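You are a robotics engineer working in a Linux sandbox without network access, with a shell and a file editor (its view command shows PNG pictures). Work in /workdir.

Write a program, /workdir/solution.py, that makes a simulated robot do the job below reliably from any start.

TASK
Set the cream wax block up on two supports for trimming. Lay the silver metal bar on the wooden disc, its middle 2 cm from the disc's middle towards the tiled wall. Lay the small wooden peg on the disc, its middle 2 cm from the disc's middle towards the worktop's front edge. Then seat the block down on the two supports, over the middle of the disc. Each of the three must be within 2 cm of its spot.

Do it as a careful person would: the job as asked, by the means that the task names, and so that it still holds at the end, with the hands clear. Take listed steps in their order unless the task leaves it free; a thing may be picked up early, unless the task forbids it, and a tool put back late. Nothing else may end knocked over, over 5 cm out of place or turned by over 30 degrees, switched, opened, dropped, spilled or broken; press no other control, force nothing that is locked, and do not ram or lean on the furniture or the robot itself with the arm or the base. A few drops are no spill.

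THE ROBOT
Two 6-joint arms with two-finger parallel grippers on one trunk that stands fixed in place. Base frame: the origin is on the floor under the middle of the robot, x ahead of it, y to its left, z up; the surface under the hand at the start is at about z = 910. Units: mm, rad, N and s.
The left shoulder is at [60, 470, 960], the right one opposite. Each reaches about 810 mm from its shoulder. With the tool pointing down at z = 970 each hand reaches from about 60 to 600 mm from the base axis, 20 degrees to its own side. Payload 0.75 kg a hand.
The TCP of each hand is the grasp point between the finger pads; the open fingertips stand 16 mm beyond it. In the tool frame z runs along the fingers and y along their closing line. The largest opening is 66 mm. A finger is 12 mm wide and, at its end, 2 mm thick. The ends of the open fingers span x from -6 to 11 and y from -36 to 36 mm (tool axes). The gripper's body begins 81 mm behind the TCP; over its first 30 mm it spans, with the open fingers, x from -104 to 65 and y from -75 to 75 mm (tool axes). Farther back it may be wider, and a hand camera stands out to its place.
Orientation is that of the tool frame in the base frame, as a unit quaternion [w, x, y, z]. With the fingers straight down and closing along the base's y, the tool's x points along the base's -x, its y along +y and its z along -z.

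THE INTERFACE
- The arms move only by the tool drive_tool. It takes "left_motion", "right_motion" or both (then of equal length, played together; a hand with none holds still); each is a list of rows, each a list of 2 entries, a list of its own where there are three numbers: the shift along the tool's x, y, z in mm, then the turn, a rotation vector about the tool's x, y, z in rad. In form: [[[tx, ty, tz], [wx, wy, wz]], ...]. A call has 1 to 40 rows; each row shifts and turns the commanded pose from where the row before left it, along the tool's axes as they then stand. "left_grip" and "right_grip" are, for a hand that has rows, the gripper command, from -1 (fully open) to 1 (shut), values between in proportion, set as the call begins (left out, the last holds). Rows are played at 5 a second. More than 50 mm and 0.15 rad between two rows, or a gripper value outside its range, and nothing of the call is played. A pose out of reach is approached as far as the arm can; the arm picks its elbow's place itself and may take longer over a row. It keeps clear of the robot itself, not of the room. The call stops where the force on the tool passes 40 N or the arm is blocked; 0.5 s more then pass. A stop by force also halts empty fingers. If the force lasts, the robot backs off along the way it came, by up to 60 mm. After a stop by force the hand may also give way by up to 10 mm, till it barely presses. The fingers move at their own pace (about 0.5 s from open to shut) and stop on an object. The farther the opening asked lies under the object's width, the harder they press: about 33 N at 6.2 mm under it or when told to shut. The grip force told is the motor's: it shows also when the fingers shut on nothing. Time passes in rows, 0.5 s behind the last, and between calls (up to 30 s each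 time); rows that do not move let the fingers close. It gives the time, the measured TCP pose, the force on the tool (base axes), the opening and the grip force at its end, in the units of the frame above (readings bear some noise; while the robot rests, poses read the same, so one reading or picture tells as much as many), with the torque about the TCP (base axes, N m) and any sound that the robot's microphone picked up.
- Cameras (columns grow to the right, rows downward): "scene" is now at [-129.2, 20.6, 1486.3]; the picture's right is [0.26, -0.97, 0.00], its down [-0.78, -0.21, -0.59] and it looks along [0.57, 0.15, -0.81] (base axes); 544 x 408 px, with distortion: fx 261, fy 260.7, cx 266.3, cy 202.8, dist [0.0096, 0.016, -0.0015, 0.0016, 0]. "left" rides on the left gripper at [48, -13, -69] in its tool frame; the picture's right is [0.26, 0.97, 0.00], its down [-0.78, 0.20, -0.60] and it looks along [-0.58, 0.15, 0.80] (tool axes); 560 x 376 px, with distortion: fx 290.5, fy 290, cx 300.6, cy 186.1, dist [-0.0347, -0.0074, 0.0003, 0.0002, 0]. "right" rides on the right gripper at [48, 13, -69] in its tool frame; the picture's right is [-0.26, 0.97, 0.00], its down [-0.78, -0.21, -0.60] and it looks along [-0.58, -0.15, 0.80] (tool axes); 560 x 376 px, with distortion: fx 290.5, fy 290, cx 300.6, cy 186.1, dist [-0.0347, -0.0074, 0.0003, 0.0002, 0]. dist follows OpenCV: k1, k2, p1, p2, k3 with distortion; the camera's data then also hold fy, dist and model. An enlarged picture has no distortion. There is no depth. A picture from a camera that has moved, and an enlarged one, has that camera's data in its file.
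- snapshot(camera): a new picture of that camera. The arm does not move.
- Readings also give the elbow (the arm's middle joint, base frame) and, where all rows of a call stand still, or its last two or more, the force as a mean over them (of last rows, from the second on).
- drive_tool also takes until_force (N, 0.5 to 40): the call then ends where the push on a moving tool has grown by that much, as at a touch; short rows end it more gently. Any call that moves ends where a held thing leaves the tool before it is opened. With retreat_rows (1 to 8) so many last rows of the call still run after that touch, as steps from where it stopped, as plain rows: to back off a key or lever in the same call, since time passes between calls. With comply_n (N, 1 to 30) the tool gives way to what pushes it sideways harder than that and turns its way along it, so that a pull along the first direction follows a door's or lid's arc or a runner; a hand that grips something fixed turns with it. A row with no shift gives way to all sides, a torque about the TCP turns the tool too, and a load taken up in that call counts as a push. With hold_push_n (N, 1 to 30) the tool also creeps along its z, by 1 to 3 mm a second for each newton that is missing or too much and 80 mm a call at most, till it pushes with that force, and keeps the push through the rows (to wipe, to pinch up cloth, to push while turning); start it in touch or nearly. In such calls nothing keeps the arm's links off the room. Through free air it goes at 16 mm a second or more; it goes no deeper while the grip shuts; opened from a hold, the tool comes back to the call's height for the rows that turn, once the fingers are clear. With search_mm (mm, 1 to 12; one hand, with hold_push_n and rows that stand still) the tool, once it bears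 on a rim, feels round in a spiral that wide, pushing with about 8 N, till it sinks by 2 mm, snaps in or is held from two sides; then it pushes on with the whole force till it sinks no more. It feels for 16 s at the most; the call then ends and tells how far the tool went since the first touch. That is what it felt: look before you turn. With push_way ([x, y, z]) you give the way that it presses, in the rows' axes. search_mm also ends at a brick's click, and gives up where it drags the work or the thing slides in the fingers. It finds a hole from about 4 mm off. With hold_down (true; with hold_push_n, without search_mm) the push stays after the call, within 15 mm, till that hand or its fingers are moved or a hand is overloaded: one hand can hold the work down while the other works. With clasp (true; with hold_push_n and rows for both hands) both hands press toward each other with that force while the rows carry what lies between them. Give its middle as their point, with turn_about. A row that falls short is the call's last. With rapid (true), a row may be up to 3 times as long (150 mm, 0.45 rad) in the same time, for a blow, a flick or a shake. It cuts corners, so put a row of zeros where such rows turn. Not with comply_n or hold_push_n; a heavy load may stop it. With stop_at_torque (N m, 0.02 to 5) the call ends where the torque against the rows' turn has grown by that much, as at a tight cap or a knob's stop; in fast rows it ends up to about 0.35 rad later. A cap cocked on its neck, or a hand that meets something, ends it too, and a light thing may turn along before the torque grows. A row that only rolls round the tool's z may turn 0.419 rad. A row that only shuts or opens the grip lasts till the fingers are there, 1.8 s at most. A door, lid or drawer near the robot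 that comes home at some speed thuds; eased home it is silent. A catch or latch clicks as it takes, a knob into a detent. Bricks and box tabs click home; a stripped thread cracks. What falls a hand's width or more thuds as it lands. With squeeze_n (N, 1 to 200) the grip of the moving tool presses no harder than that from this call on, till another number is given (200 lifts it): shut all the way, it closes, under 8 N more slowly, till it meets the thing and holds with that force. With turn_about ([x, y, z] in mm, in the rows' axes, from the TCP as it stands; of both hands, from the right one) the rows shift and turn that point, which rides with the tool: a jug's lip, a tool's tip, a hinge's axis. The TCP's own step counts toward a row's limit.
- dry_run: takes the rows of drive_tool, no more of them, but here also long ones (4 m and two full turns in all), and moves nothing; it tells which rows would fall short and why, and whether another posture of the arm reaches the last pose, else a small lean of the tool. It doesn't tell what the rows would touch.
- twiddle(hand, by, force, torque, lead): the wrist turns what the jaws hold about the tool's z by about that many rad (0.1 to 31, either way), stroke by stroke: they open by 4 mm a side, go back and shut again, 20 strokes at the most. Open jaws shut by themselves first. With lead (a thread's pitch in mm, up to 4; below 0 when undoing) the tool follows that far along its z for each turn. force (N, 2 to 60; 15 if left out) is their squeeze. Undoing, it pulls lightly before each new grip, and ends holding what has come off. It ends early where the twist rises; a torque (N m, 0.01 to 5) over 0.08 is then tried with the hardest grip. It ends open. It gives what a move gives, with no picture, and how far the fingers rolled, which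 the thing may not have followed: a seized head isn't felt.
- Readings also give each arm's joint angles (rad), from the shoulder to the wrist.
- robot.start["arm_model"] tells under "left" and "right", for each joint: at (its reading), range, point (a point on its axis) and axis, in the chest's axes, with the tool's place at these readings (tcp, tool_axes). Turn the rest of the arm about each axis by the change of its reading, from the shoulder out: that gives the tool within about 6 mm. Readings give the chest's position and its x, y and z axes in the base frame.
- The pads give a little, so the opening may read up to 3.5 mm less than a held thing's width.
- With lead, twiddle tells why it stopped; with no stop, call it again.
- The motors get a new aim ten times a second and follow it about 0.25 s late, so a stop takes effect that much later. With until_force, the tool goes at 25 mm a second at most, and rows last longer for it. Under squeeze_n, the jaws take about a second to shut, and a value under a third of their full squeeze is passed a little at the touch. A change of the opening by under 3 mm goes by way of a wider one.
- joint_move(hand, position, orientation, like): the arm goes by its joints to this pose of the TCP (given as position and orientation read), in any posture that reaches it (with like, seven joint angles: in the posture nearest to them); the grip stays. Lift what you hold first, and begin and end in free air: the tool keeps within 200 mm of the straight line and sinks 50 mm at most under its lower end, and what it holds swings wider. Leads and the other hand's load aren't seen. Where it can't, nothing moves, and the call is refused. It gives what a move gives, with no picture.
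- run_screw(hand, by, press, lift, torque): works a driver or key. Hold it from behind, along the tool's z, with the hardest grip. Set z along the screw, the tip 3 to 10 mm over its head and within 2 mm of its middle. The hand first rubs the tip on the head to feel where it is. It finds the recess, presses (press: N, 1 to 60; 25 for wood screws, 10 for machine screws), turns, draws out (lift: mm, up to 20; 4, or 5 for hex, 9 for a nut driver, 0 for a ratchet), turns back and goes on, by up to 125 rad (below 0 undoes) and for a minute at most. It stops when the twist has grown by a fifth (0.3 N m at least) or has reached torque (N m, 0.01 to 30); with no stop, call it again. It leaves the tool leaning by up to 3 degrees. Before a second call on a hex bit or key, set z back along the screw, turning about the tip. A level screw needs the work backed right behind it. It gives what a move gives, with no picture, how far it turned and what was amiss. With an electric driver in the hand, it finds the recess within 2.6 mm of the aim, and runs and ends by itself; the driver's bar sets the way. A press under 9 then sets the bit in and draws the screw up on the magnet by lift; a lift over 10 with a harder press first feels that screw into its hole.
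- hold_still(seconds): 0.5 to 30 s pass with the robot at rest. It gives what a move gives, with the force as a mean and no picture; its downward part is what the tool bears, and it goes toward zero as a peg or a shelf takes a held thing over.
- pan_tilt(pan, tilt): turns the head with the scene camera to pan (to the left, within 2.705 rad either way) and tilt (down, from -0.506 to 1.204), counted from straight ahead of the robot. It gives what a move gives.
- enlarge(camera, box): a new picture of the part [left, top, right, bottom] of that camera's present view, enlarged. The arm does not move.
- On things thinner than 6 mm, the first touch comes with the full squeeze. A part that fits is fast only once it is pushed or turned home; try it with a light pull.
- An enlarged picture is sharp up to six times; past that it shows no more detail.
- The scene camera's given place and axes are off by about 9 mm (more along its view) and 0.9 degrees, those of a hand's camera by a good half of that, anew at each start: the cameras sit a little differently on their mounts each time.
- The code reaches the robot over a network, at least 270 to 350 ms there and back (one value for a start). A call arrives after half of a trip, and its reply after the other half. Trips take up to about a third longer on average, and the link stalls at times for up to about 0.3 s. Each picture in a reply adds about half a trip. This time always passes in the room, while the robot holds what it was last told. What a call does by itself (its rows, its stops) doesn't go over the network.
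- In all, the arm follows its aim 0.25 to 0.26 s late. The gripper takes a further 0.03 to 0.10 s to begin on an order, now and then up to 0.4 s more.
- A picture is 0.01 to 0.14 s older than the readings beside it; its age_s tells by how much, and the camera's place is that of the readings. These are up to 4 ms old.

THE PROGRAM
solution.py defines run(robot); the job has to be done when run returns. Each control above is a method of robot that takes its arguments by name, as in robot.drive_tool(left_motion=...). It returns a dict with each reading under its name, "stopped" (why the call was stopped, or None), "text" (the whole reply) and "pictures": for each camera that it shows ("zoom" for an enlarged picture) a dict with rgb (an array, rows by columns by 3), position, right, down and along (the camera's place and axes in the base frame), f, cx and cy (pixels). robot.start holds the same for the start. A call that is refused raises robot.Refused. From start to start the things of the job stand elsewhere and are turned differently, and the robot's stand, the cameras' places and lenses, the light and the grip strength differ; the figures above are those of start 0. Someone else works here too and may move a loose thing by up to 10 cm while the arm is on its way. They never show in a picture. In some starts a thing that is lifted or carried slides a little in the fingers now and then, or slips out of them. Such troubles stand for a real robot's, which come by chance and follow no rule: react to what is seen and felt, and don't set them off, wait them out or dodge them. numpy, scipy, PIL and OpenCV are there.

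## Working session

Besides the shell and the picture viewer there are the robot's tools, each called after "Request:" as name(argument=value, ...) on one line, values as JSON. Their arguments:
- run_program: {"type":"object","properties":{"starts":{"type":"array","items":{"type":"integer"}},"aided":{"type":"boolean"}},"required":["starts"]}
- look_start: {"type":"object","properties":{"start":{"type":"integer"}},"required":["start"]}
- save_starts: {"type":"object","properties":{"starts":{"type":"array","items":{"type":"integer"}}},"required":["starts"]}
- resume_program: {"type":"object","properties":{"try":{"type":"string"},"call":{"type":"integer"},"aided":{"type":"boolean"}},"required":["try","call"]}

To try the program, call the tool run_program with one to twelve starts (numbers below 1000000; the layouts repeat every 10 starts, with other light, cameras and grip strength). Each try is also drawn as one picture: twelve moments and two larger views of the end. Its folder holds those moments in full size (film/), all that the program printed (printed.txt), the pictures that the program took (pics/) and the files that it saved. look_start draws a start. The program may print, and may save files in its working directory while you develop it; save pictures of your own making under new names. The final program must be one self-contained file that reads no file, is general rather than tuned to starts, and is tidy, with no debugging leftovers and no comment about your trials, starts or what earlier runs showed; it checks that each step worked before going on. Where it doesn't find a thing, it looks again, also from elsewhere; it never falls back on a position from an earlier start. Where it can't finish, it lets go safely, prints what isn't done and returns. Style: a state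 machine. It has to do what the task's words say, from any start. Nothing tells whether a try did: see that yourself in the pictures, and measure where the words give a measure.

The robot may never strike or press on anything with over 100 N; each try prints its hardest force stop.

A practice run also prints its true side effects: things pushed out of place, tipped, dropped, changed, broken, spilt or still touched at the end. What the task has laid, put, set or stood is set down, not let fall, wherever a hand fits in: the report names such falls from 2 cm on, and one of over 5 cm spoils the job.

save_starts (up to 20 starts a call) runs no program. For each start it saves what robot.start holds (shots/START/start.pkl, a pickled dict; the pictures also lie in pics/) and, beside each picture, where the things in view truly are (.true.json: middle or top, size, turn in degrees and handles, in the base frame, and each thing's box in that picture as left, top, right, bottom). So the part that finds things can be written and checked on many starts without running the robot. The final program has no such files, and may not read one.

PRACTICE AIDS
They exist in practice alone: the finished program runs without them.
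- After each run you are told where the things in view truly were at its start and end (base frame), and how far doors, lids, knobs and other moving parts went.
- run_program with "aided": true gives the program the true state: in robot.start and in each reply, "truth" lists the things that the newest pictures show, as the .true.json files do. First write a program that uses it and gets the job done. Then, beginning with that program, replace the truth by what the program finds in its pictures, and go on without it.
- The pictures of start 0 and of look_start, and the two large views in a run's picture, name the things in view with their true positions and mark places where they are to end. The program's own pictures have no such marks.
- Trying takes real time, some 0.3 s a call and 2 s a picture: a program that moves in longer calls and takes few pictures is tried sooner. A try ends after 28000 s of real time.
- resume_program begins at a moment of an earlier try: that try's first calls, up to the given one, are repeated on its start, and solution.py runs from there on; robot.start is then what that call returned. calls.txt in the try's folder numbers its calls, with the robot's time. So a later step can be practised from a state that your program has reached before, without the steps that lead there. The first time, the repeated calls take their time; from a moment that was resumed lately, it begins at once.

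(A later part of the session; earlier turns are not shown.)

View /workdir/pics/ends_028.png

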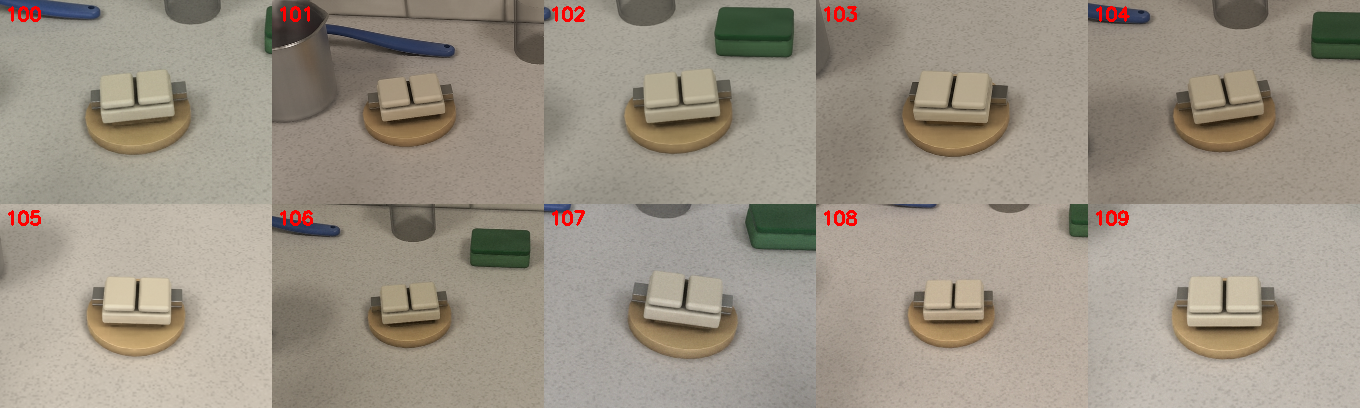

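View /workdir/pics/slips_028.png

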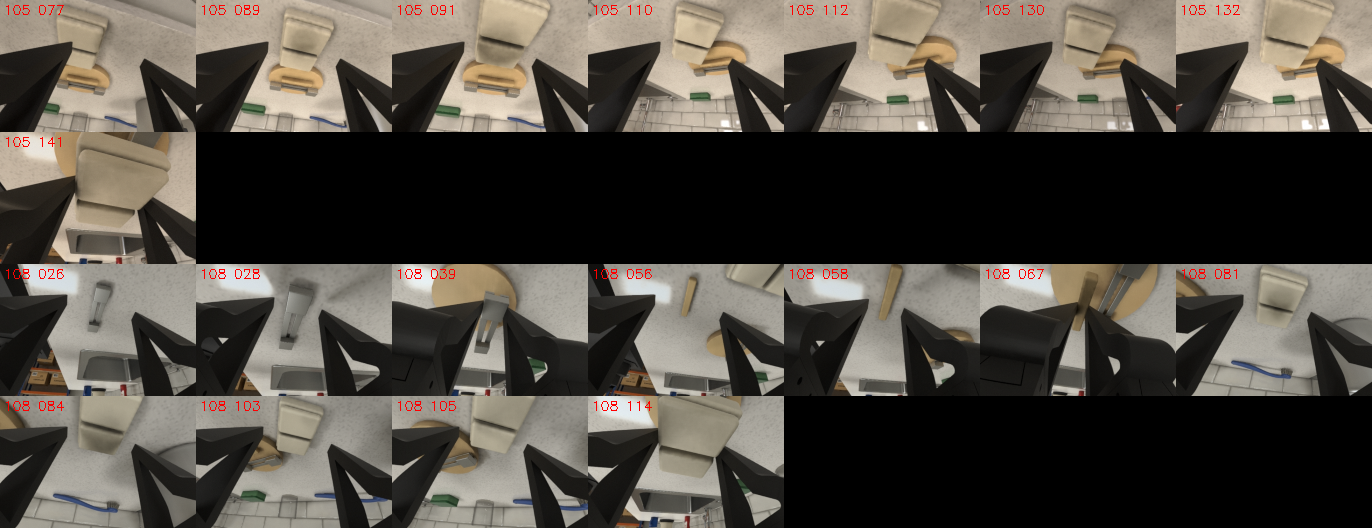

